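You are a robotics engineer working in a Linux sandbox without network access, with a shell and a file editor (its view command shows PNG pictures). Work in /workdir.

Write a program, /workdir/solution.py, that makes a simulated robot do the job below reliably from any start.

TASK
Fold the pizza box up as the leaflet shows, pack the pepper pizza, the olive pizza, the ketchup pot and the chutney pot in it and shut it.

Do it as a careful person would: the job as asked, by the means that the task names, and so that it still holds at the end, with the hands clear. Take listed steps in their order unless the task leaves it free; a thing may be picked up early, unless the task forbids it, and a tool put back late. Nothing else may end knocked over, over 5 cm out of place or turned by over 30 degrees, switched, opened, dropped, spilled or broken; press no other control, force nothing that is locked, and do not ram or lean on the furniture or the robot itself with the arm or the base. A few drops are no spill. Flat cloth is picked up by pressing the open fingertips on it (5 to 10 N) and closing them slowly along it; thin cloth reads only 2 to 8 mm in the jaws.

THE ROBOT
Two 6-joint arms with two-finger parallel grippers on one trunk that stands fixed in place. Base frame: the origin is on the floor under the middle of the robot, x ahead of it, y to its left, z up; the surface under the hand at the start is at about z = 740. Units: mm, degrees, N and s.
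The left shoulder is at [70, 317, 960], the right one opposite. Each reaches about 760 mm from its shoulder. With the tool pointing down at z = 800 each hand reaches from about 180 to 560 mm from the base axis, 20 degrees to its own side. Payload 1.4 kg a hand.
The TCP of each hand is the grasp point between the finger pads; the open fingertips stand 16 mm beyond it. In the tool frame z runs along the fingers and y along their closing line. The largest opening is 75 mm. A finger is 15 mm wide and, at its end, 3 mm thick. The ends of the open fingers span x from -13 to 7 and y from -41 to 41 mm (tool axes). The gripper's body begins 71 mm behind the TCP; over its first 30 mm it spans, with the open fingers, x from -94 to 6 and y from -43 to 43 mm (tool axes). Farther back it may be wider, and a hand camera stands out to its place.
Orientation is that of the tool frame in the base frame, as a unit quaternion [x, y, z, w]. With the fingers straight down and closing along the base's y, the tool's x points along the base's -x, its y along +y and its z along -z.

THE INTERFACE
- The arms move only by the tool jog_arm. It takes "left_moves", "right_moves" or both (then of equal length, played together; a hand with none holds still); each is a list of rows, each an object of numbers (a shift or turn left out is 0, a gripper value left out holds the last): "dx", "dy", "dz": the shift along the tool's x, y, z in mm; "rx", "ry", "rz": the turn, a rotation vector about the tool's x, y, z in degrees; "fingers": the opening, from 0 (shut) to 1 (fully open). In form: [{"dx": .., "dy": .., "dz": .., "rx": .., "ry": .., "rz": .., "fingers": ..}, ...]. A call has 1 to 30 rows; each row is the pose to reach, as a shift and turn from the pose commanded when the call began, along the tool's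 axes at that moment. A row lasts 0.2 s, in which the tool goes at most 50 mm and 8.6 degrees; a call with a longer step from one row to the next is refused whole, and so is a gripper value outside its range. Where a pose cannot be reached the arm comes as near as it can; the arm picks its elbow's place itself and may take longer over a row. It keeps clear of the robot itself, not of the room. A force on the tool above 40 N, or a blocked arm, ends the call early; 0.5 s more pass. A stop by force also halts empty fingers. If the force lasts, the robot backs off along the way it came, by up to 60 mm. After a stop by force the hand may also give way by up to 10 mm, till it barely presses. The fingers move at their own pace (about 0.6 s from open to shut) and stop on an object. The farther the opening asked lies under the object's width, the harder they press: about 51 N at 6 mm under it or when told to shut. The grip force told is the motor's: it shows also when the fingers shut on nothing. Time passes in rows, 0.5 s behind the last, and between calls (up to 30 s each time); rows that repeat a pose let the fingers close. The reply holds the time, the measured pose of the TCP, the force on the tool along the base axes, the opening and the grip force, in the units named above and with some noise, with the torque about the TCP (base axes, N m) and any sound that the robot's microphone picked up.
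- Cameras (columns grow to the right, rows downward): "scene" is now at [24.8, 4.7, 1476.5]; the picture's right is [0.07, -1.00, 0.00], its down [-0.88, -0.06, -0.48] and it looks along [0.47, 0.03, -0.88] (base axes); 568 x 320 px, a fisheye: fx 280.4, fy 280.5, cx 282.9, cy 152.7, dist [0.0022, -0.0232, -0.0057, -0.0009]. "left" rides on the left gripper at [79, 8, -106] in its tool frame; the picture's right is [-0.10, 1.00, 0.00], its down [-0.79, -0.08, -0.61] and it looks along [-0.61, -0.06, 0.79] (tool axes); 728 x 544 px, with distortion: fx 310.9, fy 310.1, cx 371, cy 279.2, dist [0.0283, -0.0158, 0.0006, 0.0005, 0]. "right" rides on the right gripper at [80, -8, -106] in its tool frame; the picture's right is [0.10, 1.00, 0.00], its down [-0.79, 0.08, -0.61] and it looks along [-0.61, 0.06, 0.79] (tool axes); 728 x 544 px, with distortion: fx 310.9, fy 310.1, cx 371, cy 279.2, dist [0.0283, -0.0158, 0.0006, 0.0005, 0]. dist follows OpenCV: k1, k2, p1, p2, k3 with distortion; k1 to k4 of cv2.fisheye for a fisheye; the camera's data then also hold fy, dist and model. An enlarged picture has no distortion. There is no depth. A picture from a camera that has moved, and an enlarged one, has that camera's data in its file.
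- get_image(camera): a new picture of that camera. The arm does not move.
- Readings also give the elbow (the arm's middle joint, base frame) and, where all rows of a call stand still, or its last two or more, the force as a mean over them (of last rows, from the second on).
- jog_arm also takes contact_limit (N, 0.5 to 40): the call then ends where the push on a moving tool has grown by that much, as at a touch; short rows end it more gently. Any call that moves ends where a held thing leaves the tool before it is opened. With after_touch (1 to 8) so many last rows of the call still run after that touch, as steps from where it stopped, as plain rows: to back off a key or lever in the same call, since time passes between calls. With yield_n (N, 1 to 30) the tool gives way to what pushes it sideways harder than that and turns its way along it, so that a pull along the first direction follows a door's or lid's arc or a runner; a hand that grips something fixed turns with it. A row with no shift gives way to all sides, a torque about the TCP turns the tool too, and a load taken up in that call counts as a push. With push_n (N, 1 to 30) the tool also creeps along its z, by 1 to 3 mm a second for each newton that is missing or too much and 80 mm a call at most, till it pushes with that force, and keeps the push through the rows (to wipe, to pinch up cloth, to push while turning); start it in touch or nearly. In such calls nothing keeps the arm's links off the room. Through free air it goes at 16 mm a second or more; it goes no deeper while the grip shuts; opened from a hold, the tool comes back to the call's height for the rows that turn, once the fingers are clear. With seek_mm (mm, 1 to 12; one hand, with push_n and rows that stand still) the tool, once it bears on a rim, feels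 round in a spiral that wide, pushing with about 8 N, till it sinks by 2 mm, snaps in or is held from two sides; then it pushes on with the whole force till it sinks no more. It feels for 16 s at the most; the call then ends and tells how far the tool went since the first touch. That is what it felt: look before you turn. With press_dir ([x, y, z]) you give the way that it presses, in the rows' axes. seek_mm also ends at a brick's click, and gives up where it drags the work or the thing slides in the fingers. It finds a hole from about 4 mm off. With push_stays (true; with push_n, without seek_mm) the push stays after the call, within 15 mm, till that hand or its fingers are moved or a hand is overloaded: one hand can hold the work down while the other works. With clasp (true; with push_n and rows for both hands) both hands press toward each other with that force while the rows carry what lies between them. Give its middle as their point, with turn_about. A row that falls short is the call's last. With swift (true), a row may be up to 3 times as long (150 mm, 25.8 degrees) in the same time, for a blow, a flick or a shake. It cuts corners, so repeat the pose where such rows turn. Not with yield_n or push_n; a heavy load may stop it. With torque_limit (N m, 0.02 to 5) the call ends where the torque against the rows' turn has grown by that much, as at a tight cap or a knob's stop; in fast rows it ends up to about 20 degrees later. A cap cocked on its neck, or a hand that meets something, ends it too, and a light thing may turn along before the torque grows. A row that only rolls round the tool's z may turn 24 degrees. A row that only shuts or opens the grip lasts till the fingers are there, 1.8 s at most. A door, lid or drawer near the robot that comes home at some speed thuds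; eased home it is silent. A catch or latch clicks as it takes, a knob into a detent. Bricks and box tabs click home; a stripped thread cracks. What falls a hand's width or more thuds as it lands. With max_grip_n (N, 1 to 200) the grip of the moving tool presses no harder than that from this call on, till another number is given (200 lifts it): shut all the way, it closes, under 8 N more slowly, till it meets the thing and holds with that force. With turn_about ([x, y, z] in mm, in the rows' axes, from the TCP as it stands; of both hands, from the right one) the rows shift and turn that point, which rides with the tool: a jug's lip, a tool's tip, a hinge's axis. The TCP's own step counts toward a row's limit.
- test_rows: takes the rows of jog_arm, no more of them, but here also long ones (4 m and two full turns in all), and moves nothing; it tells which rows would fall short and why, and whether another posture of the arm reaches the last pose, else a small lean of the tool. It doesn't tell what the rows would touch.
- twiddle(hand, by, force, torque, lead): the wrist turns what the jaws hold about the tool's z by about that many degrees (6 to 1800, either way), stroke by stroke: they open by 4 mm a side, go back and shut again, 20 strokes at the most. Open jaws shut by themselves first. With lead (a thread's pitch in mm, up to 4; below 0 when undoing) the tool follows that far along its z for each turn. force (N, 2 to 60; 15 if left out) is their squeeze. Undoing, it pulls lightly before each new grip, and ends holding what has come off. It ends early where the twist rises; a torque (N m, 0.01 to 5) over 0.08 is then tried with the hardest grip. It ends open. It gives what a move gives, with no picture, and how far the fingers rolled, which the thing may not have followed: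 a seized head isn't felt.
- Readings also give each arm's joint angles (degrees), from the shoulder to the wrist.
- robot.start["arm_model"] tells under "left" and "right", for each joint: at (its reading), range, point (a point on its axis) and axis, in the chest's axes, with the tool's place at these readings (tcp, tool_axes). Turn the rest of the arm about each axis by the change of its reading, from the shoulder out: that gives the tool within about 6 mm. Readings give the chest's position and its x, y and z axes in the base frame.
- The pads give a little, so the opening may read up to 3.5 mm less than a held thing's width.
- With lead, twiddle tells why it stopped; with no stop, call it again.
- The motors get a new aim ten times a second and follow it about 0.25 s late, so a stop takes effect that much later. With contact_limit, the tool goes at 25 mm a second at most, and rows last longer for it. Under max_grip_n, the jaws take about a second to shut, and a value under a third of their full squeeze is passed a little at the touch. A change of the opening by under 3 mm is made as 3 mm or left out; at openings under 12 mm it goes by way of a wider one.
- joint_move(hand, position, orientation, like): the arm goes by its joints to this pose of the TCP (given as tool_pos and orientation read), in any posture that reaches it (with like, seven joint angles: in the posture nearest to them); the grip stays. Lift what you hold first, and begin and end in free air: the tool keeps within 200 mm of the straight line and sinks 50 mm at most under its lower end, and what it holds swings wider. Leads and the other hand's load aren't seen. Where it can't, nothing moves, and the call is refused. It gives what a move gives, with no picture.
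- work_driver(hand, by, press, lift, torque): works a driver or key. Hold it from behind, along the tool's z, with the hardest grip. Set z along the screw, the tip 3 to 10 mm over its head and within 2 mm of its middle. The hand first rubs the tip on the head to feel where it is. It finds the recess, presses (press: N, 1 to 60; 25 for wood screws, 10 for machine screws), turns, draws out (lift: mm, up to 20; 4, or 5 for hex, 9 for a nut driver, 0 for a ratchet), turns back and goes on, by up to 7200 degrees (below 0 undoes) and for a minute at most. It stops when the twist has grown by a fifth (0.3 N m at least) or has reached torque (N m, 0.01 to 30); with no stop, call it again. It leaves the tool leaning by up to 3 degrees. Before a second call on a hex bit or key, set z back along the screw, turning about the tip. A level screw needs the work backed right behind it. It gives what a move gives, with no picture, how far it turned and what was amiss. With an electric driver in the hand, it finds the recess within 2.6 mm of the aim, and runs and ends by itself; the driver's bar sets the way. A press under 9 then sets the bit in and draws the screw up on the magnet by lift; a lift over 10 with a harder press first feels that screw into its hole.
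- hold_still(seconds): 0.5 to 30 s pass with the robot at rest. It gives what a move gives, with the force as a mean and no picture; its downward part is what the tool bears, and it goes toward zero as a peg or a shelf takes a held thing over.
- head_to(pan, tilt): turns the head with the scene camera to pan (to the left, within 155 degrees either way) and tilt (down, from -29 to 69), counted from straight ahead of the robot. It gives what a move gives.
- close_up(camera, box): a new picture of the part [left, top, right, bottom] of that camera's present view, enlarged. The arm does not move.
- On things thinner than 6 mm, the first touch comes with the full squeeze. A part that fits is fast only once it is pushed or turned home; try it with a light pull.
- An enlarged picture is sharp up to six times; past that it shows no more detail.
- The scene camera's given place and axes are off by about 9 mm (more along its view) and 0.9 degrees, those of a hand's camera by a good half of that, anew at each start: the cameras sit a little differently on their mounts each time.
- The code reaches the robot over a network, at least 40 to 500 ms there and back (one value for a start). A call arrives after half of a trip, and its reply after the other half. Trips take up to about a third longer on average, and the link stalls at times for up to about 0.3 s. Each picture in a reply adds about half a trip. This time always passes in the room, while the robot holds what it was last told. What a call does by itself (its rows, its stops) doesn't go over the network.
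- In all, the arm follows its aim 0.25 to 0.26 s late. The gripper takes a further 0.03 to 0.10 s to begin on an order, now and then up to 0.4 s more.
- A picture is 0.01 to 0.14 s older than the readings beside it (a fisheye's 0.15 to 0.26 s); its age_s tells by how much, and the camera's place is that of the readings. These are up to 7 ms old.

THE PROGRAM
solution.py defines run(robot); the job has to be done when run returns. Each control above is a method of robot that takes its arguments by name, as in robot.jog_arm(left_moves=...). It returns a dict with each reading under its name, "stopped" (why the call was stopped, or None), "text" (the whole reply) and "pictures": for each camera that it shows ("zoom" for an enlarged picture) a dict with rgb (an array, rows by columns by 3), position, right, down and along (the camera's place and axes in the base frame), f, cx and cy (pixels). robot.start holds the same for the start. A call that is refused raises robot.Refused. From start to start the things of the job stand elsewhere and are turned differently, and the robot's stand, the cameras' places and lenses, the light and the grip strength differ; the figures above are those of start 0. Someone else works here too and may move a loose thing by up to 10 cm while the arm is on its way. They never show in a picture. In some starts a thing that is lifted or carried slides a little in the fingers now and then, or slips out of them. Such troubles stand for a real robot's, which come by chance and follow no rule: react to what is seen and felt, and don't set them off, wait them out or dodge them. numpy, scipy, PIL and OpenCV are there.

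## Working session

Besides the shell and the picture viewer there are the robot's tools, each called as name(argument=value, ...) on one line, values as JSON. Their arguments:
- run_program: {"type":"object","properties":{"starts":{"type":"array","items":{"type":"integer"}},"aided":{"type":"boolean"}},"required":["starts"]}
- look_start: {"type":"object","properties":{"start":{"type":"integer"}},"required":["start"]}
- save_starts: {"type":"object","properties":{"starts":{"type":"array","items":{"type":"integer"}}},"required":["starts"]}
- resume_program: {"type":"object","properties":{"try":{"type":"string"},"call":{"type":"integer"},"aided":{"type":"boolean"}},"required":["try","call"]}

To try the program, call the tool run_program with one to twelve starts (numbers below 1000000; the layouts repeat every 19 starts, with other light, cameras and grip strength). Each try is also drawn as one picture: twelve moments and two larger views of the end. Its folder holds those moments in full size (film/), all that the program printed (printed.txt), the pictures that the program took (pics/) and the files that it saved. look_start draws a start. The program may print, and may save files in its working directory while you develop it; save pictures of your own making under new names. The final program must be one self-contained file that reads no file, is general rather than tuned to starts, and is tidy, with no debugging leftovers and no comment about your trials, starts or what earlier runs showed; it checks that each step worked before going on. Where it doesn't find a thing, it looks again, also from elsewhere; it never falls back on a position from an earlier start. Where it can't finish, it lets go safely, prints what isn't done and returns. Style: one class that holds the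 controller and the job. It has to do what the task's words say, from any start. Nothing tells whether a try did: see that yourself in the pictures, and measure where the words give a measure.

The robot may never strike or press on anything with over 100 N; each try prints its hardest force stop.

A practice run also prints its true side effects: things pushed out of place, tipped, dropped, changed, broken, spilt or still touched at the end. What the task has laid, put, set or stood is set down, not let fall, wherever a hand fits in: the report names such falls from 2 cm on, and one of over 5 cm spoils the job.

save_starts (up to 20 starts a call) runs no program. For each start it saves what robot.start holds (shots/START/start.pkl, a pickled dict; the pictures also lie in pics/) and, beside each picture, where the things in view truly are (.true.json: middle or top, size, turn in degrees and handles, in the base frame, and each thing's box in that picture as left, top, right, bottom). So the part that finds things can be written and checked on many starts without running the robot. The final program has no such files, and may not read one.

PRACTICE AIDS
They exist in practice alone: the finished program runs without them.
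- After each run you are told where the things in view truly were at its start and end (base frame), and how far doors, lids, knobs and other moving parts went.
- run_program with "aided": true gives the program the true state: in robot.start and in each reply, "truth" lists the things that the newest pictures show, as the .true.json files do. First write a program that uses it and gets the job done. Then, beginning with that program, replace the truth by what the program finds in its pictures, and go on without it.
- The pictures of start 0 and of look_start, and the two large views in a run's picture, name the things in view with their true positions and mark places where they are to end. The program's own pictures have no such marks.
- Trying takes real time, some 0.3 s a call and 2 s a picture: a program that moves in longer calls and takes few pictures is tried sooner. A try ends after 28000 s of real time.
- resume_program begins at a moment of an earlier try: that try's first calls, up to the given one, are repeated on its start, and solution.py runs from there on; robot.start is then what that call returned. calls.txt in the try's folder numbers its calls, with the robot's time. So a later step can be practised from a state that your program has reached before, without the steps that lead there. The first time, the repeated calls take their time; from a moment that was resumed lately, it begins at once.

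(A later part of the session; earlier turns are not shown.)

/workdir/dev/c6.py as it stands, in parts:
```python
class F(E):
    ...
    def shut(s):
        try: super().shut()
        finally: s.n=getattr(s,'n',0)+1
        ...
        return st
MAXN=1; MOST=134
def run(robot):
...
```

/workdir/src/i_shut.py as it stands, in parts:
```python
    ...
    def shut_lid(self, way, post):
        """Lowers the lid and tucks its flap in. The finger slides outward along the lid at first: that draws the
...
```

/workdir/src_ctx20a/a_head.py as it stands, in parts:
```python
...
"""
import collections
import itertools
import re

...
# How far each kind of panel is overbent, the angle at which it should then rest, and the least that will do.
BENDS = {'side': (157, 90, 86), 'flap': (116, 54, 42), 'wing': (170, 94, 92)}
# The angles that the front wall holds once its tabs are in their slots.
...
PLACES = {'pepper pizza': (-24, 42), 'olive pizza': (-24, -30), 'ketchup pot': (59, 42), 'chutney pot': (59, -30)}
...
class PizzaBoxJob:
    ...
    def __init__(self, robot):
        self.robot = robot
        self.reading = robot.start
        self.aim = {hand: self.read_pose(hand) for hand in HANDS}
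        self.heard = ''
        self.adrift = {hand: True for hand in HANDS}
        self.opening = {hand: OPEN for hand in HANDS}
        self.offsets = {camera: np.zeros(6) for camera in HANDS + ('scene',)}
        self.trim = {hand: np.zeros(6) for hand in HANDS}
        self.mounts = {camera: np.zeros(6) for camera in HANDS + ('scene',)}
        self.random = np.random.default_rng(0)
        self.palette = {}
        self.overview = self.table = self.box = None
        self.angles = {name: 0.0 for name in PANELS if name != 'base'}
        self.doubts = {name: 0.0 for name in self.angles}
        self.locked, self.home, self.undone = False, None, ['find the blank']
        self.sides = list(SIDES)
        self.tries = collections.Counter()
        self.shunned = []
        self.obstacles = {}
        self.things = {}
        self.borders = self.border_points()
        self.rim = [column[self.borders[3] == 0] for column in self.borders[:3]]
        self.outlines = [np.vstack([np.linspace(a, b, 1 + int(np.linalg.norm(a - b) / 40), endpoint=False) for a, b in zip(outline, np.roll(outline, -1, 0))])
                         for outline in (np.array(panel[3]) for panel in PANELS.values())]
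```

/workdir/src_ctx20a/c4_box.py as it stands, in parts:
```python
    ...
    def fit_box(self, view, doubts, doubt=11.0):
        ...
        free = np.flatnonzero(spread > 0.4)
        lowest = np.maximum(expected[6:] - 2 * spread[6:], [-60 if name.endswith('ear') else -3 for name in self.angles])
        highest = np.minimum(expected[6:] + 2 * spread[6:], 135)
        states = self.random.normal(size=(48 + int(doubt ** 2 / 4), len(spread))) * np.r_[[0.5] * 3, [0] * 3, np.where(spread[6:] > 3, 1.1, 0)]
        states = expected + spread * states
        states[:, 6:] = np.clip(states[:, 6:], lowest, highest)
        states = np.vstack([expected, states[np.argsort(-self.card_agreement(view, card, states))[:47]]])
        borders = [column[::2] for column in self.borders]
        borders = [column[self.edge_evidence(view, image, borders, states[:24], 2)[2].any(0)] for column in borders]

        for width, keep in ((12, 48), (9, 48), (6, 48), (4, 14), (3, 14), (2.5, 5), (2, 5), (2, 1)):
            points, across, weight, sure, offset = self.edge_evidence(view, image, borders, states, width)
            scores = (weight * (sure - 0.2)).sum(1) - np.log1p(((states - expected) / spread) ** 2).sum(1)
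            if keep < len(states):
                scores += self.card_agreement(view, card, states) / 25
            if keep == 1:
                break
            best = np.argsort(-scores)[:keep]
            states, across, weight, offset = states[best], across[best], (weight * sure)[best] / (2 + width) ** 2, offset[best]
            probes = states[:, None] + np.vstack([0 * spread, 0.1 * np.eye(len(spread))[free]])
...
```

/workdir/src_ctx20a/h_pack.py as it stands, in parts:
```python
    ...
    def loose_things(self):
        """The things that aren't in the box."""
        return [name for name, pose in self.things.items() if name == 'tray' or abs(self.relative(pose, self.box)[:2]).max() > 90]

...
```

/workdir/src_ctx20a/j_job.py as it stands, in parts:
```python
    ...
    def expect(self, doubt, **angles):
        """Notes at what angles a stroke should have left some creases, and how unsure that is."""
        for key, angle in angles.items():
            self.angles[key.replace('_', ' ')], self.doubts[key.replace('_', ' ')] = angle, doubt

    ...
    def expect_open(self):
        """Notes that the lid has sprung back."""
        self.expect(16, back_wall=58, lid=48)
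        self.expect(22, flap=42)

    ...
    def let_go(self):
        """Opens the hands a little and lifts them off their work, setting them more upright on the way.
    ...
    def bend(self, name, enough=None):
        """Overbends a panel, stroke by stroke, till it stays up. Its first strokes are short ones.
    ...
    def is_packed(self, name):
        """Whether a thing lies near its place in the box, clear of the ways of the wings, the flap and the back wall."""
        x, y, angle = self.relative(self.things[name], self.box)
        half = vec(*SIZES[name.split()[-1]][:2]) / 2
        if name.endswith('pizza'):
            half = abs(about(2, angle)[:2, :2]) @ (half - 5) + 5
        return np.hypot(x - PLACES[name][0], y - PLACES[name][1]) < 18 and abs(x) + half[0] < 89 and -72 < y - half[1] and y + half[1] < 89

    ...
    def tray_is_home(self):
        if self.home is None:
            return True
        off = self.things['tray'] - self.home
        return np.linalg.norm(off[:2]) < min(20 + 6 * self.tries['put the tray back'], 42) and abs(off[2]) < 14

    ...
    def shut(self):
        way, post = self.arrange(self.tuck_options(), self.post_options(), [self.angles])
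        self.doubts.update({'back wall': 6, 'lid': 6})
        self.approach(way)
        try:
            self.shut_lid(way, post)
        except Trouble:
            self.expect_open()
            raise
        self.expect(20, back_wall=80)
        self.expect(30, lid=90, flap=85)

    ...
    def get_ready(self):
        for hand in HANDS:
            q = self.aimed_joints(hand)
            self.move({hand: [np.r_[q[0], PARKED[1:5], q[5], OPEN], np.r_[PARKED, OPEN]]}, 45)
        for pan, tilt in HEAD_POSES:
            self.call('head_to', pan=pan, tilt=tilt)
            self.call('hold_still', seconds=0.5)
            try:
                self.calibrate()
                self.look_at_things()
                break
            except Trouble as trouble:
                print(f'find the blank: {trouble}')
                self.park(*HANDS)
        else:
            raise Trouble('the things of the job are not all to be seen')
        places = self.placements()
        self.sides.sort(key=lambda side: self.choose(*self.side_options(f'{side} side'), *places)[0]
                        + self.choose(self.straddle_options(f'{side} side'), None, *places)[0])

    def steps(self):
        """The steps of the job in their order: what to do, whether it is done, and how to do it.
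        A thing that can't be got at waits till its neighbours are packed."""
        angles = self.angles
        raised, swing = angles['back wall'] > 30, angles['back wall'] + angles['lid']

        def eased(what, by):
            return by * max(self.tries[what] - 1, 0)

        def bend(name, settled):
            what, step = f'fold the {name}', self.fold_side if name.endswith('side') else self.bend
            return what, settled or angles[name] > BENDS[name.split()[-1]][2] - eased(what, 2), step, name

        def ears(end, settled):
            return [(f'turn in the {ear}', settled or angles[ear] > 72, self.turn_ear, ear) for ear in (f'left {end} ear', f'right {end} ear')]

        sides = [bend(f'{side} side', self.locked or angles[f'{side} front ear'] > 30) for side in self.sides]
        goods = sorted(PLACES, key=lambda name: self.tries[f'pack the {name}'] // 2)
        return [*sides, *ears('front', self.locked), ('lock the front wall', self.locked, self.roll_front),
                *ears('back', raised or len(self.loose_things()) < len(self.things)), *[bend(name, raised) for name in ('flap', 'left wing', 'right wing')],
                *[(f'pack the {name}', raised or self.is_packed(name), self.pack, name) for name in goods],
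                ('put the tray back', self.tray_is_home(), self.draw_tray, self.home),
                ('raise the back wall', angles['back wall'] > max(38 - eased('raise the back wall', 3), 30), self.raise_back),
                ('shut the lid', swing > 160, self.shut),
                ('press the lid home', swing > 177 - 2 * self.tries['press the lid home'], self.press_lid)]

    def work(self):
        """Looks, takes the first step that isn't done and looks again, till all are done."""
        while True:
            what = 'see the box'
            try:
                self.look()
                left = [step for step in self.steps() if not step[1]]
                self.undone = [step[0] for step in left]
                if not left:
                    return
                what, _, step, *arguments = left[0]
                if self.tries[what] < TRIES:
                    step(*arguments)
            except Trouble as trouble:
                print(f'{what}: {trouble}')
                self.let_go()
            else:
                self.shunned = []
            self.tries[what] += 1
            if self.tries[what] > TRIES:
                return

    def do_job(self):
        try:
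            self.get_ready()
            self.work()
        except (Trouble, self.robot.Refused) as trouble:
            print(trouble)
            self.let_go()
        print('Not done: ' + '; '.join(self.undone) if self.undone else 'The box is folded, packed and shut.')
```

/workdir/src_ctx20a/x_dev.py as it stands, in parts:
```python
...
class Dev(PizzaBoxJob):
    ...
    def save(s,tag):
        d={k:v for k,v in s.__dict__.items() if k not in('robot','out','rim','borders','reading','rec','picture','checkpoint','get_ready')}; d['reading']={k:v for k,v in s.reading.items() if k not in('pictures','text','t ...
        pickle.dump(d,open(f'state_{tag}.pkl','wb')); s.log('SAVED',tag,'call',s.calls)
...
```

```bash
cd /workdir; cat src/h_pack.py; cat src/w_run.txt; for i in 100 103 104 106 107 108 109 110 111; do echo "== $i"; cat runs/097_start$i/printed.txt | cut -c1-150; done
```

```text
    # ---------------------------------------------------------------- packing

    @staticmethod
    def relative(pose, frame):
        """A pose on the table (x, y, turn), seen from another."""
        return np.r_[(pose[:2] - frame[:2]) @ about(2, frame[2])[:2, :2], pose[2] - frame[2]]

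    @staticmethod
    def absolute(pose, frame):
        return np.r_[frame[:2] + about(2, frame[2])[:2, :2] @ pose[:2], frame[2] + pose[2]]

    def loose_things(self):
        """The things that aren't in the box."""
        return [name for name, pose in self.things.items() if name == 'tray' or abs(self.relative(pose, self.box)[:2]).max() > 90]

    def grasp_options(self, name, step=30):
        """Ways to hold a pizza or a pot, in its own frame."""
        middle, depth, opening, step = (18, 7, 70, 180) if name.endswith('pizza') else (29, 12, 66, step)
        options = []
        for roll, lean in itertools.product(range(0, 360, step), LEANS):
            axes = about(2, roll) @ self.tool_axes(Y, 0, lean)
            place = middle * Z + axes @ vec(2, 0, depth)
            options.append(self.option(axes, [place + 70 * Z, place], opening, cost=(lean / 35) ** 2, spot=place, lean=lean))
        return options

    def rim_options(self):
        """Ways to hold the tray by its rim, in its own frame."""
        spots = [(sign * 73, y, -sign * X) for sign in (1, -1) for y in (-115, -37, 61)]
        spots += [(x, sign * 148, -sign * Y) for sign in (1, -1) for x in (-45, 0, 45)]
        things = {name: self.relative(pose, self.things['tray']) for name, pose in self.things.items()}
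        balls, options = self.hand_balls(26), []
        for (x, y, inward), back, lean, flip in itertools.product(spots, (0, 18), (-32, -16, 0, 16, 32), (1, -1)):
            place, axes = vec(x, y, 6 + abs(lean) / 12), self.tool_axes(inward, back, lean, flip)
            middles = place + (balls[:, :3] - TIP * Z) @ axes.T + TABLE * Z
            room = (self.things_distance(middles, ['tray'], things) - balls[:, 3]).min()
            if room > 0:
                cost = (lean / 60) ** 2 + back / 40 + self.tightness(room, 0, 10) / 3
                options.append(self.option(axes, [place + 55 * Z, place], 26, cost=cost, spot=place))
        return options

    def tray_outline(self, trays):
        x, y = np.meshgrid(np.linspace(-75, 75, 5), np.linspace(-150, 150, 9))
        origin, frame = self.box_frame(trays)
        return origin[..., None, :] + np.c_[x.ravel(), y.ravel(), np.full(x.size, 2)] @ np.swapaxes(frame, -1, -2)

    def tray_moves(self):
        """Places that the tray can be drawn to: their fares, and for the best holds their costs and the arm's balls on the way."""
        tray = self.things['tray']
        moves = np.array(list(itertools.product(np.arange(-300, 31, 30.0), np.arange(-270, 271, 30.0), (-50, -25, 0, 25, 50))))
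        moves = moves[np.argsort(np.linalg.norm(moves, axis=1))]
        for share in (1, 0.6, 0.3):
            outline = self.tray_outline(tray + share * moves)
            room = np.minimum(self.room_distance(outline + 30 * Z), self.table_room(outline) + 55).min(-1)
            moves = moves[room >= min(room[0] - 2 + 10 * share, 12)]
        options, costs, balls = self.rim_options(), [], []
        for hand in HANDS:
            cost, q = self.rate(hand, options, tray + moves, ()), self.postures(hand, options, tray + moves)
            cost = np.where(abs(q[:, :, 1, 5] - q[0, :, 1, 5]) < 90, np.maximum(cost, cost[0]), np.inf)
            best = np.argsort(cost)[:, :5]
            costs.append(np.take_along_axis(cost, best, 1))
            balls.append(self.arm_balls(hand, np.linspace(q[0, best, 1], q[np.arange(len(q))[:, None], best, 1], 3, axis=2), 26))
        costs = np.concatenate(costs, 1) + 2.5 + np.linalg.norm(moves * [1, 1, 2.4], axis=1)[:, None] / 120
        costs[0] = 0
        keep = costs.min(1) < np.inf
        return tray + moves[keep], costs[keep], np.concatenate([middles for middles, _ in balls], 1)[keep], balls[0][1]

    def plan_packing(self, names):
        """Where the box and the tray have to stand for a hand to reach both. The first of the things counts most."""
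        trays, rim_costs, rim_balls, radii = self.tray_moves()
        boxes, fares = self.placements()
        totals = rim_costs.min(1)[:, None] + fares
        for name in names:
            options, pose = self.grasp_options(name, 60), self.relative(self.things[name], trays[0])
            picks = [self.absolute(pose, tray if (abs(pose[:2]) < [75, 150]).all() else trays[0]) for tray in trays]
            puts = [self.absolute(vec(*PLACES[name], 0), box) for box in boxes]
            cost = np.inf if name == names[0] else 4
            snug = self.snugness(options, self.absolute(vec(*PLACES[name], 0), self.box)[None], [name], -10)
            for hand in HANDS:
                pick, put = (self.rate(hand, options, np.array(poses), ()) for poses in (picks, puts))
                put += snug
                pick, put = (part.reshape(len(part), -1, len(LEANS)).min(1) for part in (pick, put))
                cost = np.minimum(cost, (pick[:, None] + put).min(-1))
            totals = totals + cost
        best = (totals[0].min(), boxes[totals[0].argmin()], trays[0])
        for m in np.argsort(totals[1:].min(1)) + 1:
            chosen = np.nonzero(totals[m] < best[0])[0]
            if len(chosen) == 0:
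                break
            origin, frame = self.box_frame(boxes[chosen])
            tray_room, hand_room = (box_distance((points.reshape(-1, 3) - origin[:, None]) @ frame, *OPEN_BOX).reshape(-1, *points.shape[:-1])
                                    for points in (self.tray_outline(np.linspace(trays[0], trays[m], 4)[1:]), rim_balls[m]))
            total = totals[m, chosen] + self.tightness(tray_room.min((1, 2)), 8, 28)
            total += (rim_costs[m] - rim_costs[m].min() + self.tightness((hand_room - radii).min((2, 3)), 3, 15)).min(1)
            best = min(best, (total.min(), boxes[chosen[total.argmin()]], trays[m]), key=lambda plan: plan[0])
        return best

    def draw_tray(self, goal):
        """Slides the tray by its rim."""
        start, options, plans = self.things['tray'], self.rim_options(), []
        trays = np.linspace(start, goal, 3)
        for hand in HANDS:
            cost = self.rate(hand, options, trays, ()) + self.snugness(options, trays, self.things)
            cost = np.where(np.ptp(self.postures(hand, options, trays)[:, :, 1, 5], axis=0) < 90, cost.max(0), np.inf)
            plans.append((cost.min(), dict(options[cost.argmin()], hand=hand)))
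        cost, way = min(plans, key=lambda plan: plan[0])
        if not np.isfinite(cost):
            raise Trouble('no hand can move the tray')
        hand, place = way['hand'], way['spot']

        def hold(tray, opening, height=0.0):
            return self.stroke(dict(way, frame=tray), place + height * Z, opening=opening)

        self.park(OTHER[hand])
        self.travel(hand, hold(start, 26, 55), rest=2)
        start = self.sight(hand, 'tray')
        self.settle(hand, hold(start, 26, 18))
        self.move({hand: [hold(start, 26, -1)]}, 5, rest=2)
        lift = max(self.fingertip(hand)[2] - TABLE - place[2], 0)
        self.move({hand: [hold(start, 0, lift)]}, rest=6, max_grip_n=40)
        held = self.reading[hand + '_grip_width'] > 0.8
        if held:
            self.home = start if self.home is None else self.home
            self.move({hand: [hold(tray, 0, lift + 2.5) for tray in np.linspace(start, goal, 16)]}, 8, rest=2)
            for name, pose in self.things.items():
                if (abs(self.relative(pose, start)[:2]) < [75, 150]).all():
                    self.things[name] = self.absolute(self.relative(pose, start), goal)
            self.things['tray'] = goal
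        end = goal if held else start
        self.move({hand: [hold(end, 18, lift + 1)] * 3 + [hold(end, 18, 55)]}, 15)

    def sight(self, hand, name):
        """The pose of the tray, a pizza or a pot as the hand over it sees it."""
        view, known = self.picture(hand), self.things[name]
        others = {other: self.things[other] for other in PLACES if other != name}
        pose, score = self.find_tray(view, known, 50) if name == 'tray' else self.find_thing(view, name, known, 60, others)
        if score < (0.07 if name == 'tray' else LIKENESS) or abs(pose - known)[:2].max() > 25:
            raise Trouble(f'the {name} is not where it was')
        return np.r_[pose[:2], known[2] + (not name.endswith('pot')) * ((pose[2] - known[2] + 90) % 180 - 90)]

    def snugness(self, options, poses, skip, wider=0):
        """The cost of how near the hand comes to the card and to other things, for each option at each of these poses."""
        balls = self.hand_balls(options[0]['opening'] + wider)
        middles = np.array([o['tcp'][:, None] + balls[:, :3] @ o['axes'].transpose(0, 2, 1) for o in options])
        middles = np.array([origin + middles @ frame.T for origin, frame in zip(*self.box_frame(poses))])
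        distance = np.minimum(self.things_distance(middles, skip), self.card_distance(self.in_box(middles), self.angles, ['base']))
        return self.tightness((distance - balls[:, 3]).min((-1, -2)), -1, 8) / 2

    def plan_carry(self, name):
        """The grasp for a thing, and its pose in the box."""
        options = self.grasp_options(name)
        turns = (0, 180) if name.endswith('pizza') else range(0, 360, 30)
        poses = np.array([self.things[name]] + [self.absolute(vec(*PLACES[name], angle), self.box) for angle in turns])
        plans = []
        for hand in HANDS:
            cost, q = self.rate(hand, options, poses, ()), self.postures(hand, options, poses)
            cost[0] += self.snugness(options, poses[:1], [name, 'tray'])[0]
            cost[1:] += self.snugness(options, poses[1:], [name], -10)
            total = cost[0] + cost[1:] + abs(q[1:, :, 0, 5] - q[0, :, 0, 5]) / 300
            slot, best = np.unravel_index(total.argmin(), total.shape)
            plans.append((total[slot, best], dict(options[best], hand=hand), poses[1 + slot]))
        return min(plans, key=lambda plan: plan[0])

    def carry(self, name, way, goal):
        """Puts a thing into the box. Tells whether the hand kept it all the way."""
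        hand, place, start = way['hand'], way['spot'], self.things[name]
        width, least = SIZES[name.split()[-1]][1], GRIPS[name.split()[-1]]

        def hold(pose, opening, height=0.0):
            return self.stroke(dict(way, frame=pose), place + height * Z, opening=opening)

        def holding():
            return width - 15 < self.reading[hand + '_grip_width'] < width + 8

        self.park(OTHER[hand])
        self.travel(hand, hold(start, way['opening'], 70), rest=2)
        start = self.sight(hand, name)
        self.settle(hand, hold(start, way['opening'], 30))
        self.settle(hand, hold(start, way['opening']), 8)
        for limit in np.arange(4) * 0.8 + least:
            self.move({hand: [hold(start, 0)]}, rest=12 if limit == least else 5, max_grip_n=limit)
            if self.reading[hand + '_gripper_force'] > 0.88 * least:
                break
        if not holding():
            self.move({hand: [hold(start, way['opening'])] * 3 + [hold(start, way['opening'], 70)]})
            return False
        between = np.linspace(hold(start, 0, 68), hold(goal, 0, 68), 12)
        position, axes, _ = self.chain(hand, between[:, :6])
        level = axes[0]
        rows = []
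        for tcp, tool in zip(np.linspace(position[0], position[-1], 12), axes):
            swing = np.degrees(np.arctan2(np.cross(level[:, 1], tool[:, 1])[2], level[:, 1] @ tool[:, 1]))
            rows.append(np.r_[self.solve(hand, tcp, about(2, swing) @ level), 0])
        kept = self.move({hand: rows}, 16, holding=True) and holding()
        if kept:
            self.settle(hand, hold(goal, 0, 40))
            kept = self.move({hand: [hold(goal, 0, -1)]}, 5, rest=2, holding=True) and holding()
        here = np.r_[self.aimed_joints(hand), width + 10]
        self.move({hand: [here] * 4})
        self.anchor(hand)
        position, axes = self.pose(hand)
        self.move({hand: [np.r_[self.solve(hand, position + height * Z, axes), width + 10] for height in (15, 40, 70)]}, 15)
        if kept:
            self.things[name] = goal
        return kept


def run(robot):
    PizzaBoxJob(robot).do_job()
== 100
raise the back wall: the arm was stopped: stopped in row 13 (right hand): the force on the tool passed its limit at 40 N (the readings are from after 
The box is folded, packed and shut.
== 103
The box is folded, packed and shut.
== 104
The box is folded, packed and shut.
== 106
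pack the olive pizza: no hand can get at it
pack the olive pizza: no hand can get at it
The box is folded, packed and shut.
== 107
The box is folded, packed and shut.
== 108
fold the right side: the arm was stopped: stopped in row 5 (right hand): the force on the tool passed its limit at 40 N (the readings are from after t
raise the back wall: the arm was stopped: right hand out of reach, approached as far as the arm can: row 1 (row 1: the arm would meet the robot's body
The box is folded, packed and shut.
== 109
The box is folded, packed and shut.
== 110
raise the back wall: the arm was stopped: stopped in row 8 (right hand): the force on the tool passed its limit at 48 N (the readings are from after t
The box is folded, packed and shut.
== 111
The box is folded, packed and shut.
```

```bash
cd /workdir && ls runs/097_start100 | head -20; ls runs/097_start100/film; python - <<'E'
from PIL import Image
import glob
ims=[]
for i in (100,103,104,106,107,108,109,110,111):
    f=Image.open(f'runs/097_start{i}/film.png').convert('RGB'); ims.append(f)
print(ims[0].size)
E
```

```text
calls.txt
film
film.png
pics
printed.txt
solution.py
00_0s.png
01_58s.png
02_117s.png
03_194s.png
04_274s.png
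05_441s.png
06_609s.png
07_889s.png
08_1039s.png
09_1281s.png
10_1505s.png
11_1861s.png
(1280, 1000)
```

```bash
cd /workdir && cat > tmp/ends.py <<'E'
import sys
from PIL import Image, ImageDraw
run=sys.argv[1]; ims=[]
for i in sys.argv[2:]:
    f=Image.open(f'/workdir/runs/{run}_start{i}/film.png').convert('RGB'); c=f.crop((0,540,1280,1000)).resize((768,276)); ImageDraw.Draw(c).text((4,260),i,fill=(255,0,0)); ims.append(c)
o=Image.new('RGB',(1536,276*((len(ims)+1)//2)))
for k,c in enumerate(ims): o.paste(c,(768*(k%2),276*(k//2)))
o.save('/workdir/tmp/t.png')
E
python tmp/ends.py 097 100 103 104 106 107 108 109 110 111
```

```text
(no output)
```

View /workdir/tmp/t.png

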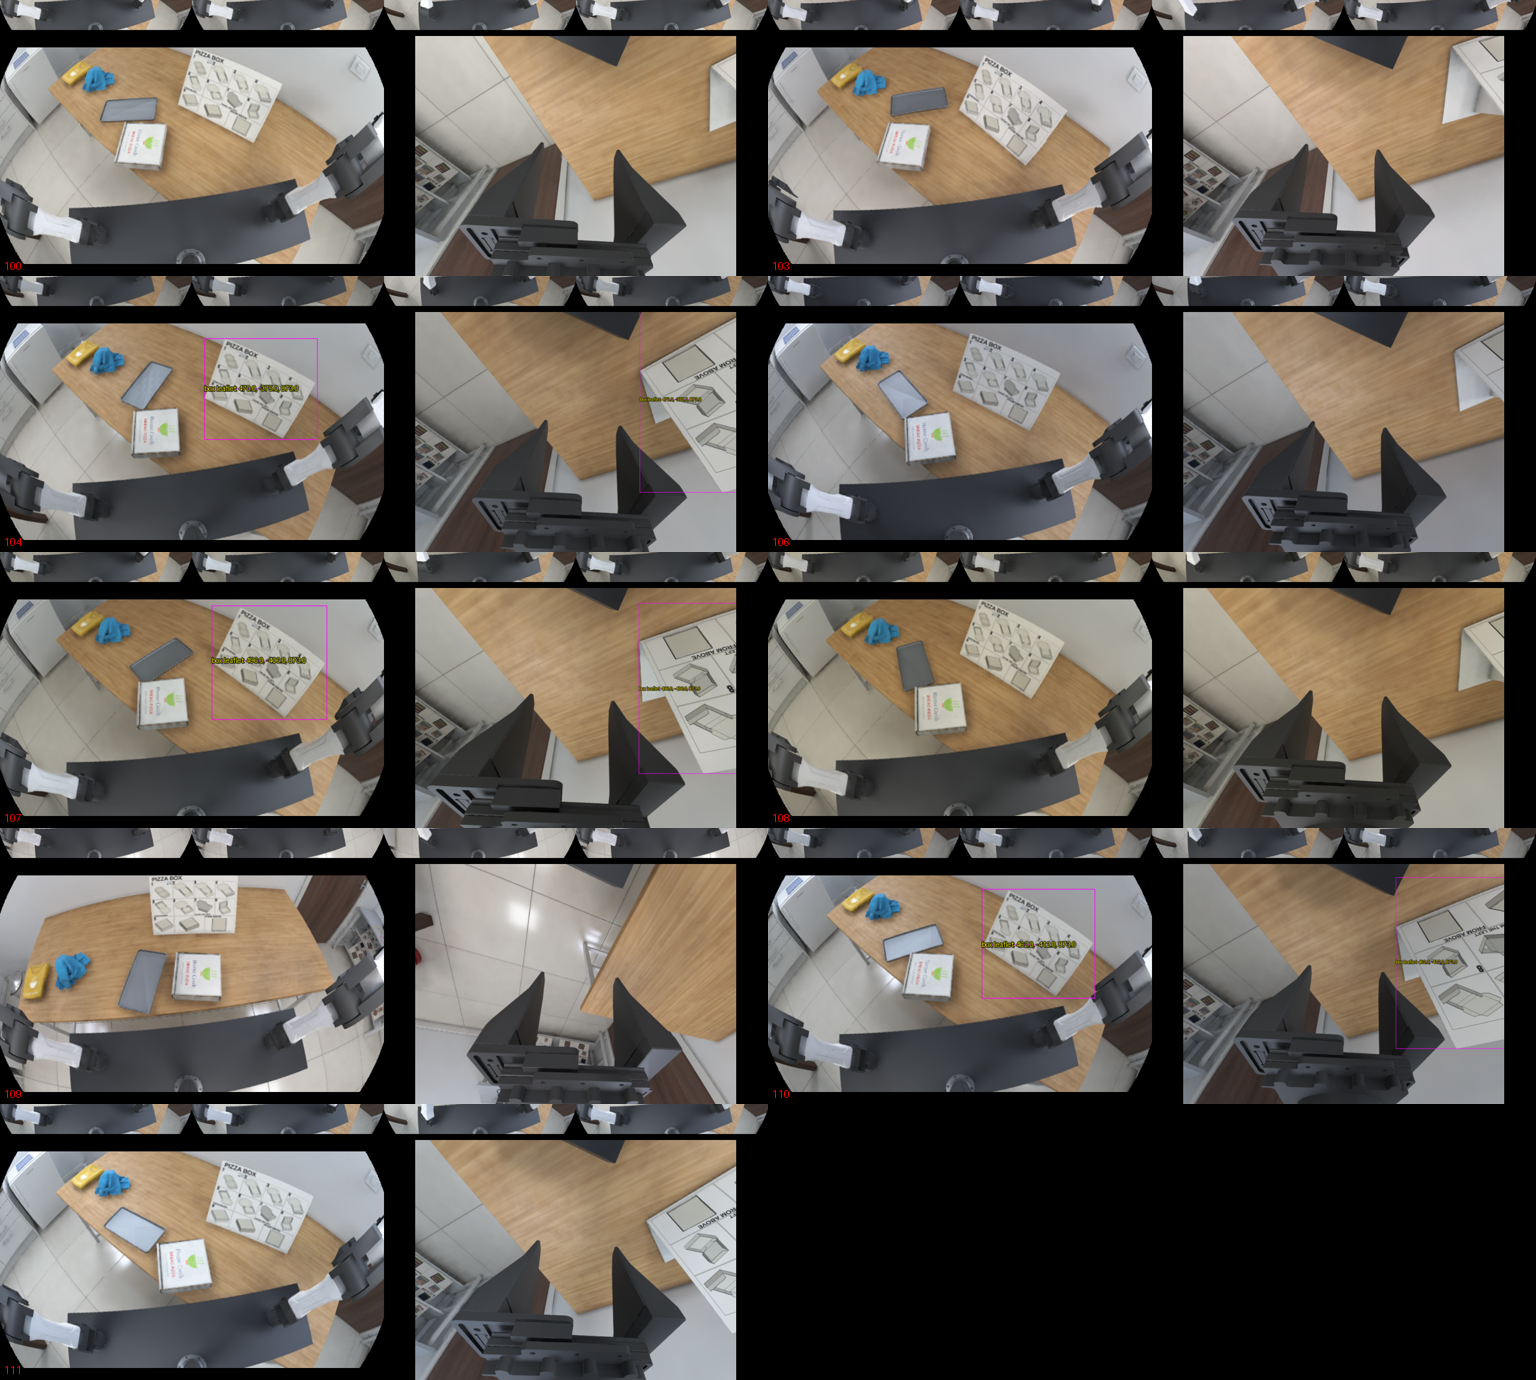

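```bash
cd /workdir && python - <<'E'
def sub(p,a,b):
    s=open(p).read(); assert s.count(a)==1,(p,a,s.count(a)); open(p,'w').write(s.replace(a,b))
sub('src/c4_box.py',"""2)[2].any(0)] for column in borders]
""","""2)[2].any(0)] for column in borders]
        if len(borders[0]) < 8:
            return expected[:4], dict(self.angles), 0.0
""")
sub('src/a_head.py',"'flap': (116, 54, 42)","'flap': (129, 60, 54)")
sub('src/a_head.py',"import collections\n","import collections\nimport contextlib\n")
sub('src/a_head.py',"        self.robot = robot\n","        self.robot = robot\n        self.faults = Trouble, robot.Refused, cv2.error, LookupError, ValueError\n")
sub('src/j_job.py',"self.expect(22, flap=42)","self.expect(20, flap=52)")
sub('src/j_job.py',"""            except Trouble as trouble:
                print(f'{what}: {trouble}')""","""            except self.faults as fault:
                print(f'{what}: {fault}')""")
sub('src/j_job.py',"""        except (Trouble, self.robot.Refused) as trouble:
            print(trouble)
            self.let_go()
""","""        except self.faults as fault:
            print(fault)
            with contextlib.suppress(*self.faults):
                self.let_go()
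""")
sub('src/j_job.py',"""            except Trouble as trouble:
                print(f'find the blank: {trouble}')""","""            except self.faults as fault:
                print(f'find the blank: {fault}')""")
sub('src/j_job.py',"""        try:
            self.shut_lid(way, post)
        except Trouble:""","""        try:
            self.shut_lid(way, post)
        except self.faults:""")
s=open('src/j_job.py').read()
a=s.index("        goods = sorted(PLACES"); b=s.index("    def work(self)")
s=s[:a]+'''        goods = sorted(PLACES, key=lambda name: self.tries[f'pack the {name}'] // 2)
        tray = [('put the tray back', self.tray_is_home(), self.draw_tray, self.home)]
        shutting = [('raise the back wall', angles['back wall'] > max(38 - eased('raise the back wall', 3), 30), self.raise_back),
                    ('shut the lid', swing > 160, self.shut),
                    ('press the lid home', swing > 177 - 2 * self.tries['press the lid home'], self.press_lid)]
        return [*sides, *ears('front', self.locked), ('lock the front wall', self.locked, self.roll_front),
                *ears('back', raised or len(self.loose_things()) < len(self.things)),
                *[bend(name, swing > 30) for name in ('flap', 'left wing', 'right wing')],
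                *[(f'pack the {name}', raised or self.is_packed(name), self.pack, name) for name in goods],
                *(tray + shutting if self.tries['put the tray back'] < 4 else shutting + tray)]

'''+s[b:]
s=s.replace("A thing that can't be got at waits till its neighbours are packed.","A thing that can't be got at waits till its neighbours are packed, and the tray till the box is shut.")
open('src/j_job.py','w').write(s)
E
sed -i "s/'picture','checkpoint'/'faults','picture','checkpoint'/" src/x_dev.py; sed -i 's/MOST=134/MOST=140/' dev/c6.py; ./mk.sh dev/c6.py runs/098_start101/state_39_find_the_blank.pkl; grep -n "Refused" tmp/fake.py
```

```text
7:    Refused=Exception
```

resume_program(try="097_start101", call=1082, aided=true)

```text
start 101: the program ran to its end; ended at 2411 s after 277 calls; force stops 0; side effects: none; picture: runs/108_start101/film.png
truly, at the start (base frame, mm): pizza box middle [341.0, -292.0, 741.0], turned 178.0 degrees; pepper pizza middle [463.0, 51.0, 755.0], turned 167.0 degrees; pizza box inside top [341.0, -294.0, 743.0], turned 178.0 degrees; olive pizza middle [480.0, 136.0, 755.0], turned 171.0 degrees; ketchup pot middle [538.0, 235.0, 760.0], turned 169.0 degrees; chutney pot middle [463.0, 249.0, 760.0], turned 169.0 degrees; pizza box front wall middle [344.0, -171.0, 741.0], turned to -0.0 degrees (shut 90.0, open 0.0); pizza box wall top middle [345.0, -142.0, 741.0], turned to -0.0 degrees (shut 90.0, open 0.0); pizza box inner wall middle [346.0, -114.0, 741.0], turned to 0.0 degrees (shut 90.0, open 0.0); pizza box left front ear middle [471.0, -173.0, 741.0], turned to -0.0 degrees (shut 90.0, open 0.0); pizza box right front ear middle [218.0, -166.0, 741.0], turned to -0.0 degrees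 (shut 90.0, open 0.0); pizza box left side middle [467.0, -296.0, 741.0], turned to 0.0 degrees (shut 90.0, open 0.0); pizza box right side middle [214.0, -289.0, 741.0], turned to 0.0 degrees (shut 90.0, open 0.0); blue t-shirt middle [463.0, 499.0, 772.0], its own corners (two of the hem, then the upper outer ends) [[384.0, 495.0, 741.0], [456.0, 503.0, 741.0], [512.0, 401.0, 741.0], [408.0, 576.0, 741.0]], the middle of its top edge [547.0, 477.0, 745.0], 20% lying open; pizza box back wall middle [337.0, -414.0, 741.0], turned to -0.0 degrees (shut 90.0, open 0.0); pizza box left back ear middle [464.0, -417.0, 741.0], turned to 0.0 degrees (shut 90.0, open 0.0)
truly, at the end (base frame, mm): blue t-shirt middle [463.0, 499.0, 772.0], its own corners (two of the hem, then the upper outer ends) [[384.0, 495.0, 741.0], [456.0, 503.0, 741.0], [512.0, 401.0, 741.0], [408.0, 576.0, 741.0]], the middle of its top edge [547.0, 477.0, 745.0], 20% lying open
truly, parts that move: pizza box front wall turns from 90 (shut) to 0 (open) degrees: -0 at the start, -0 to 90.5 on the way, 89.5 at the end; pizza box wall top turns from 90 (shut) to 0 (open) degrees: -0 at the start, -0 to 81.8 on the way, 80.8 at the end; pizza box inner wall turns from 90 (shut) to 0 (open) degrees: 0 at the start, 0 to 100.1 on the way, 98.3 at the end; pizza box left front ear turns from 90 (shut) to 0 (open) degrees: -0 at the start, -0 to 90 on the way, 89.6 at the end; pizza box right front ear turns from 90 (shut) to 0 (open) degrees: -0 at the start, -0 to 90 on the way, 89.6 at the end; pizza box left side turns from 90 (shut) to 0 (open) degrees: 0 at the start, 0 to 89.5 on the way, 89.5 at the end; pizza box right side turns from 90 (shut) to 0 (open) degrees: 0 at the start, 0 to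 89.5 on the way, 89.5 at the end; pizza box back wall turns from 90 (shut) to 0 (open) degrees: -0 at the start, -0 to 90.5 on the way, 89.5 at the end
```

```bash
cd /workdir; ls runs | tail -3; grep -n "ADOPT\|LOOKED\|TROUBLE\|STOPPED\|plan\|END\|slide\|CRASH" runs/108_start101/log.txt | cut -c1-200; sed -n '/plan shut/,$p' runs/108_start101/log.txt | grep "shut_lid\|MISS\|fit" | cut -c1-170
```

```text
106_start101
107_start101
108_start101
1:[44 66s] ADOPT RBE=85 RW=94 F=55 box[ 399. -121.  175.] {'pepper pizza': array([-22.8,  42.2,   0. ]), 'olive pizza': array([-27.5, -29.5,   1. ]), 'ketchup pot': array([ 62.1,  35.6, -70. ]), 'chut
11:[47 66s] plan adopt r{'lean': 0, 'flip': 1}  box [ 395.9 -116.7  175.8] cpu 5
34:[72 1955s] LOOKED adopt LS=89 RS=89 LBE=86 RBE=85 LW=98 RW=94 F=73 box[ 399. -121.  175.] SEEN FW90 WT84 IW96 F73 RS90 RFE90 RBE84 RW93 LS90 LFE90
36:[72 1955s] plan fold the left wing r{'lean': 0, 'flip': 1}  box [ 395.9 -117.   175.9] cpu 11
121:[192 2132s] LOOKED fold the left wing LS=89 RS=89 LBE=86 RBE=85 LW=101 RW=94 F=73 box[ 398. -119.  173.] SEEN FW90 WT84 IW96 F73 RS90 RFE90 RBE84 RW93 LS90 LFE90 LW102
123:[192 2132s] plan raise the back wall r{'x': 0, 'lean': -12, 'flip': 1, 'back': 44} l{'spot': [0.0, -93.2, 20.0], 'lean': 0, 'flip': -1} box [ 395.2 -114.4  174.1] cpu 28
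153:[241 2238s] LOOKED raise the back wall FW=90 WT=81 IW=98 LFE=90 RFE=90 LS=89 RS=89 BW=43 LBE=86 RBE=86 L=18 LW=101 RW=94 F=73 box[ 399. -118.  173.] SEEN FW90 WT84 IW96 BW41 L21 F73 RS90 RFE90 RBE
155:[241 2238s] slide shut the lid [ 372.4 -111.5  158.8] box [ 396.1 -114.2  174.1] cpu 38
158:[250 2264s] slide:21 l tip [101.8 -56.   34.6] F [-1.3  0.6  1.8] lag [-0.  -0.2  0.1] w 2.5 g 23.5  box[ 400. -118.  173.]
159:[251 2268s] slide:22 l tip [107.1 -78.6  34.9] F [-4.1  6.8  0.2] lag [ 0.  -0.3 -1.2] w 2.5 g 23.8  box[ 378. -116.  160.]
160:[253 2271s] slide:35 l tip [ 99.3 -53.8  84.3] F [-0.6  1.  -3.4] lag [ 1.6 -0.3 -0. ] w 30.6 g 0.1  box[ 377. -116.  159.]
163:[257 2277s] plan shut the lid l{'x': 25, 'lean': -30, 'flip': 1, 'back': -36} r{'spot': [0.0, 107.0, 0.0], 'lean': 0, 'flip': 1} box [ 374.9 -111.6  159.5] cpu 42
206:[310 2347s] LOOKED shut the lid FW=90 WT=81 IW=98 LFE=90 RFE=90 LS=90 RS=90 BW=90 LBE=91 RBE=90 L=93 LW=101 RW=94 F=88 box[ 380. -107.  160.] SEEN FW90 WT84 IW96 BW86 L100 F103 RS90 RFE90 RBE84 RW
210:[313 2380s] END ['shut the lid'] FW=90 WT=81 IW=98 LFE=90 RFE=90 LS=90 RS=90 BW=90 LBE=91 RBE=90 L=93 LW=101 RW=94 F=88 box[ 380. -107.  160.]
213:[316 2410s] END ['shut the lid'] FW=90 WT=81 IW=98 LFE=90 RFE=90 LS=90 RS=90 BW=90 LBE=91 RBE=90 L=93 LW=101 RW=94 F=88 box[ 380. -107.  160.]
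[261 2288s] fit 30 left 11.0 [ 5.4 -2.7  0.5  1.5] {'BW': 0, 'L': 1} {} 72
[264 2292s] shut_lid:21 l tip [ 28.  250.  174.8] F [-9.8 12.3  0.7] lag [-1.7  0.1 -0.2] w 74.9 g 0.1 BW=40 box[ 377. -116.  159.]
[265 2298s] shut_lid:22 l tip [ 23.7   8.9 185.7] F [-6.7  4.  -1. ] lag [-0.5 -0.8 -1.2] w 74.9 g 0.1 BW=89 RBE=90 L=32 box[ 380. -110.  160.]
[266 2300s] shut_lid:23 l tip [ 26.6 -36.5 147.2] F [1.  1.4 4.3] lag [-0.4 -0.2 -1.5] w 74.9 g 0.0 L=52 box[ 380. -110.  160.]
[267 2303s] shut_lid:24 l tip [ 23.5 -45.3 110.5] F [ 5.4 -3.5  0.8] lag [ 2.1  1.4 -1.2] w 74.9 g 0.1 L=67 box[ 380. -110.  159.]
[268 2303s] fit 31 left 11.0 [-5.3  7.9  1.4 -0.9] {'L': -2, 'F': 1} {} 69
[283 2322s] shut_lid:37 l tip [22.8 11.2 90.3] F [ 4.3 -7.4  2.7] lag [-2.6 -2.4  1. ] w 74.9 g 0.8 BW=86 L=77 F=117 box[ 380. -111.  159.]
[286 2322s] MISS 32 left 11.0 [-2.8  1.8  3.8 -2.1] {'L': -3, 'F': -33} {'F': (117, 84)} 49
[286 2322s] MISS 32 left 35 [ 0.4 -4.2  0.2 -1.3] {'L': -2, 'F': -18} {'F': (117, 99)} 62
[287 2326s] shut_lid:43 l tip [20.7 13.5 82.5] F [ 1.9 -3.6  7.5] lag [-3.1 -1.8 -0. ] w 74.9 g 0.9 F=121 box[ 380. -111.  159.]
[290 2328s] shut_lid:44 l tip [20.5 11.2 75.6] F [-3.9  1.  -0.1] lag [-1.8 -2.5  0.1] w 74.9 g 0.0 L=82 box[ 380. -112.  159.]
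[293 2330s] shut_lid:45 l tip [ 19.9 -11.1  69.8] F [-0.5  2.8  1.7] lag [ 1.9  1.5 -1.7] w 74.9 g 0.0 BW=90 F=100 box[ 380. -109.  160.]
[296 2332s] shut_lid:46 l tip [ 21.4 -10.8  70.9] F [ 4.9 -3.3  1.3] lag [ 3.   1.6 -0.7] w 74.9 g 0.0 BW=87 L=86 F=91 box[ 380. -108.  160.]
[299 2335s] shut_lid:47 l tip [ 31.1 -24.1  50.8] F [ 0.7  1.7 11.6] lag [ 0.8 -0.2 -1.1] w 74.9 g 0.1 BW=90 L=92 F=88 box[ 380. -107.  160.]
[302 2337s] shut_lid:48 l tip [ 24.5 -20.1 118.9] F [-3.8  1.2 -3. ] lag [ 0.7  0.4 -0.2] w 74.9 g 0.0  box[ 380. -107.  160.]
[308 2347s] MISS 33 scene 11.0 [ 2.7 -0.7 -0.8 -0.1] {'BW': -3, 'L': 8, 'F': 15} {'F': (88, 103)} 77
```

```bash
cd /workdir && cat tmp/recv.py | head -40; ls runs/108_start101/rec_0286* runs/107_start101/rec_0290*; for r in 098 099 101 102 103; do echo == $r; grep -n "shut_lid:\|now" runs/${r}_start101/log.txt | sed -n 9,22p | cut -c1-150 | sed 's/F \[.*g [0-9.]*//'; done
```

```text
import sys,pickle,cv2,numpy as np,glob
ims=[]
for a in sys.argv[2:]:
    f=glob.glob('/workdir/runs/'+a)[0]
    im=cv2.imread(f) if f.endswith('png') else cv2.imdecode(pickle.load(open(f,'rb'))['png'],1)[...,::-1]
    h=int(sys.argv[1]); ims.append(cv2.resize(im,(int(im.shape[1]*h/im.shape[0]),h),interpolation=cv2.INTER_AREA))
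cv2.imwrite('/workdir/tmp/t.png',np.hstack(ims))
runs/107_start101/rec_0290_032.pkl
runs/108_start101/rec_0286_032.pkl
== 098
== 099
35:[79 2081s] shut_lid:35 l tip [-3.8 -1.8 95.8]  BW=86 L=82 F=58 box[ 402. -130.  176.]
38:[81 2081s]    now  box[ 402. -130.  176.]
39:[82 2084s] shut_lid:36 l tip [-5.   4.  91.7]  L=85 box[ 402. -131.  176.]
42:[84 2084s]    now  box[ 402. -131.  176.]
43:[85 2085s] shut_lid:37 l tip [-9.   2.1 79.6]  L=89 F=35 box[ 402. -131.  176.]
46:[87 2085s]    now  box[ 402. -131.  176.]
47:[88 2087s] shut_lid:38 l tip [-17.3   1.5  83. ]  F=16 box[ 402. -131.  176.]
50:[90 2087s]    now F=21 box[ 402. -131.  176.]
51:[91 2090s] shut_lid:39 l tip [-11.3  -2.6  81.3]  BW=90 L=87 F=27 box[ 404. -117.  177.]
54:[93 2090s]    now  box[ 404. -117.  177.]
55:[94 2091s] shut_lid:40 l tip [-2.2 -9.8 71.7]  BW=88 L=85 F=38 box[ 404. -116.  177.]
58:[96 2091s]    now  box[ 404. -116.  177.]
59:[97 2093s] shut_lid:41 l tip [  4.  -22.7  56.6]  BW=90 L=88 F=12 box[ 404. -116.  177.]
62:[99 2093s]    now  box[ 404. -116.  177.]
== 101
35:[71 2061s] shut_lid:27 l tip [ -2.2 113.  205.5]  BW=59 L=40 box[ 402. -128.  175.]
38:[73 2061s]    now  box[ 402. -128.  175.]
41:[76 2062s] shut_lid:27 l tip [ -2.3  86.1 203.8]  BW=64 RBE=88 box[ 402. -128.  175.]
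44:[78 2062s]    now  box[ 402. -128.  175.]
47:[81 2064s] shut_lid:27 l tip [ -1.7  59.6 200. ]  BW=69 L=43 box[ 402. -128.  175.]
50:[83 2064s]    now  box[ 402. -128.  175.]
53:[86 2065s] shut_lid:27 l tip [ -1.4  34.4 194.1]  FW=90 IW=99 BW=74 L=45 box[ 402. -128.  175.]
56:[88 2065s]    now  box[ 402. -128.  175.]
59:[91 2067s] shut_lid:27 l tip [ -1.2  10.5 184.4]  BW=79 L=47 box[ 402. -128.  175.]
62:[93 2067s]    now RFE=90 box[ 402. -128.  175.]
65:[96 2070s] shut_lid:28 l tip [  0.4 -38.1 141.4]  BW=90 L=56 box[ 402. -128.  175.]
68:[98 2070s]    now  box[ 402. -128.  175.]
69:[99 2072s] shut_lid:29 l tip [ -2.2 -41.3 110.2]  L=68 box[ 402. -128.  175.]
72:[101 2072s]    now  box[ 402. -128.  175.]
== 102
33:[78 2083s] shut_lid:42 l tip [ -5.3 -25.2 117.3]  BW=89 L=65 box[ 402. -128.  175.]
36:[80 2083s]    now  box[ 402. -128.  175.]
37:[81 2085s] shut_lid:43 l tip [ -3.8 -17.2 119.4]  BW=86 box[ 402. -128.  175.]
40:[83 2085s]    now  box[ 402. -128.  175.]
41:[84 2088s] shut_lid:44 l tip [ -6.4  10.  121.7]  BW=82 L=62 box[ 402. -128.  175.]
44:[86 2088s]    now  box[ 402. -128.  175.]
45:[88 2096s] shut_lid:46 l tip [ -9.7 -15.8 121.6]  BW=90 L=57 F=32 box[ 403. -122.  175.]
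48:[90 2096s]    now L=59 F=24 box[ 403. -121.  176.]
49:[91 2099s] shut_lid:48 l tip [-10.4  -5.3  93.7]  BW=86 L=76 F=-42 box[ 405. -132.  175.]
52:[93 2099s]    now  box[ 405. -132.  175.]
53:[94 2102s] shut_lid:49 l tip [-10.8  11.7  95.5]  F=-61 box[ 405. -132.  175.]
56:[96 2102s]    now  box[ 405. -132.  175.]
57:[97 2103s] shut_lid:50 l tip [-10.9   7.4  80.8]  L=82 F=-65 box[ 405. -132.  175.]
60:[99 2103s]    now  box[ 405. -132.  175.]
== 103
33:[74 2078s] shut_lid:37 l tip [ -3.9 -36.9  95.8]  L=73 box[ 402. -128.  175.]
36:[76 2078s]    now  box[ 402. -128.  175.]
37:[77 2080s] shut_lid:38 l tip [-4.7 -9.8 95.3]  BW=88 L=84 F=58 box[ 402. -128.  175.]
40:[79 2080s]    now  box[ 402. -128.  175.]
41:[80 2082s] shut_lid:39 l tip [-8.1  2.5 87. ]  L=87 F=54 box[ 402. -135.  175.]
44:[82 2082s]    now  box[ 402. -135.  175.]
45:[83 2084s] shut_lid:40 l tip [-9.3  1.2 78.3]  L=89 F=36 box[ 402. -135.  175.]
48:[85 2084s]    now  box[ 402. -135.  175.]
49:[86 2086s] shut_lid:41 l tip [-20.    0.3  78.8]  L=91 F=12 box[ 402. -135.  175.]
52:[88 2086s]    now  box[ 402. -135.  175.]
53:[89 2088s] shut_lid:42 l tip [-18.2  -7.8  78.2]  F=14 box[ 402. -135.  175.]
56:[91 2088s]    now  box[ 402. -135.  175.]
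57:[92 2090s] shut_lid:43 l tip [ -2.  -12.4  69.4]  L=86 F=32 box[ 401. -135.  175.]
60:[94 2090s]    now  box[ 401. -135.  175.]
```

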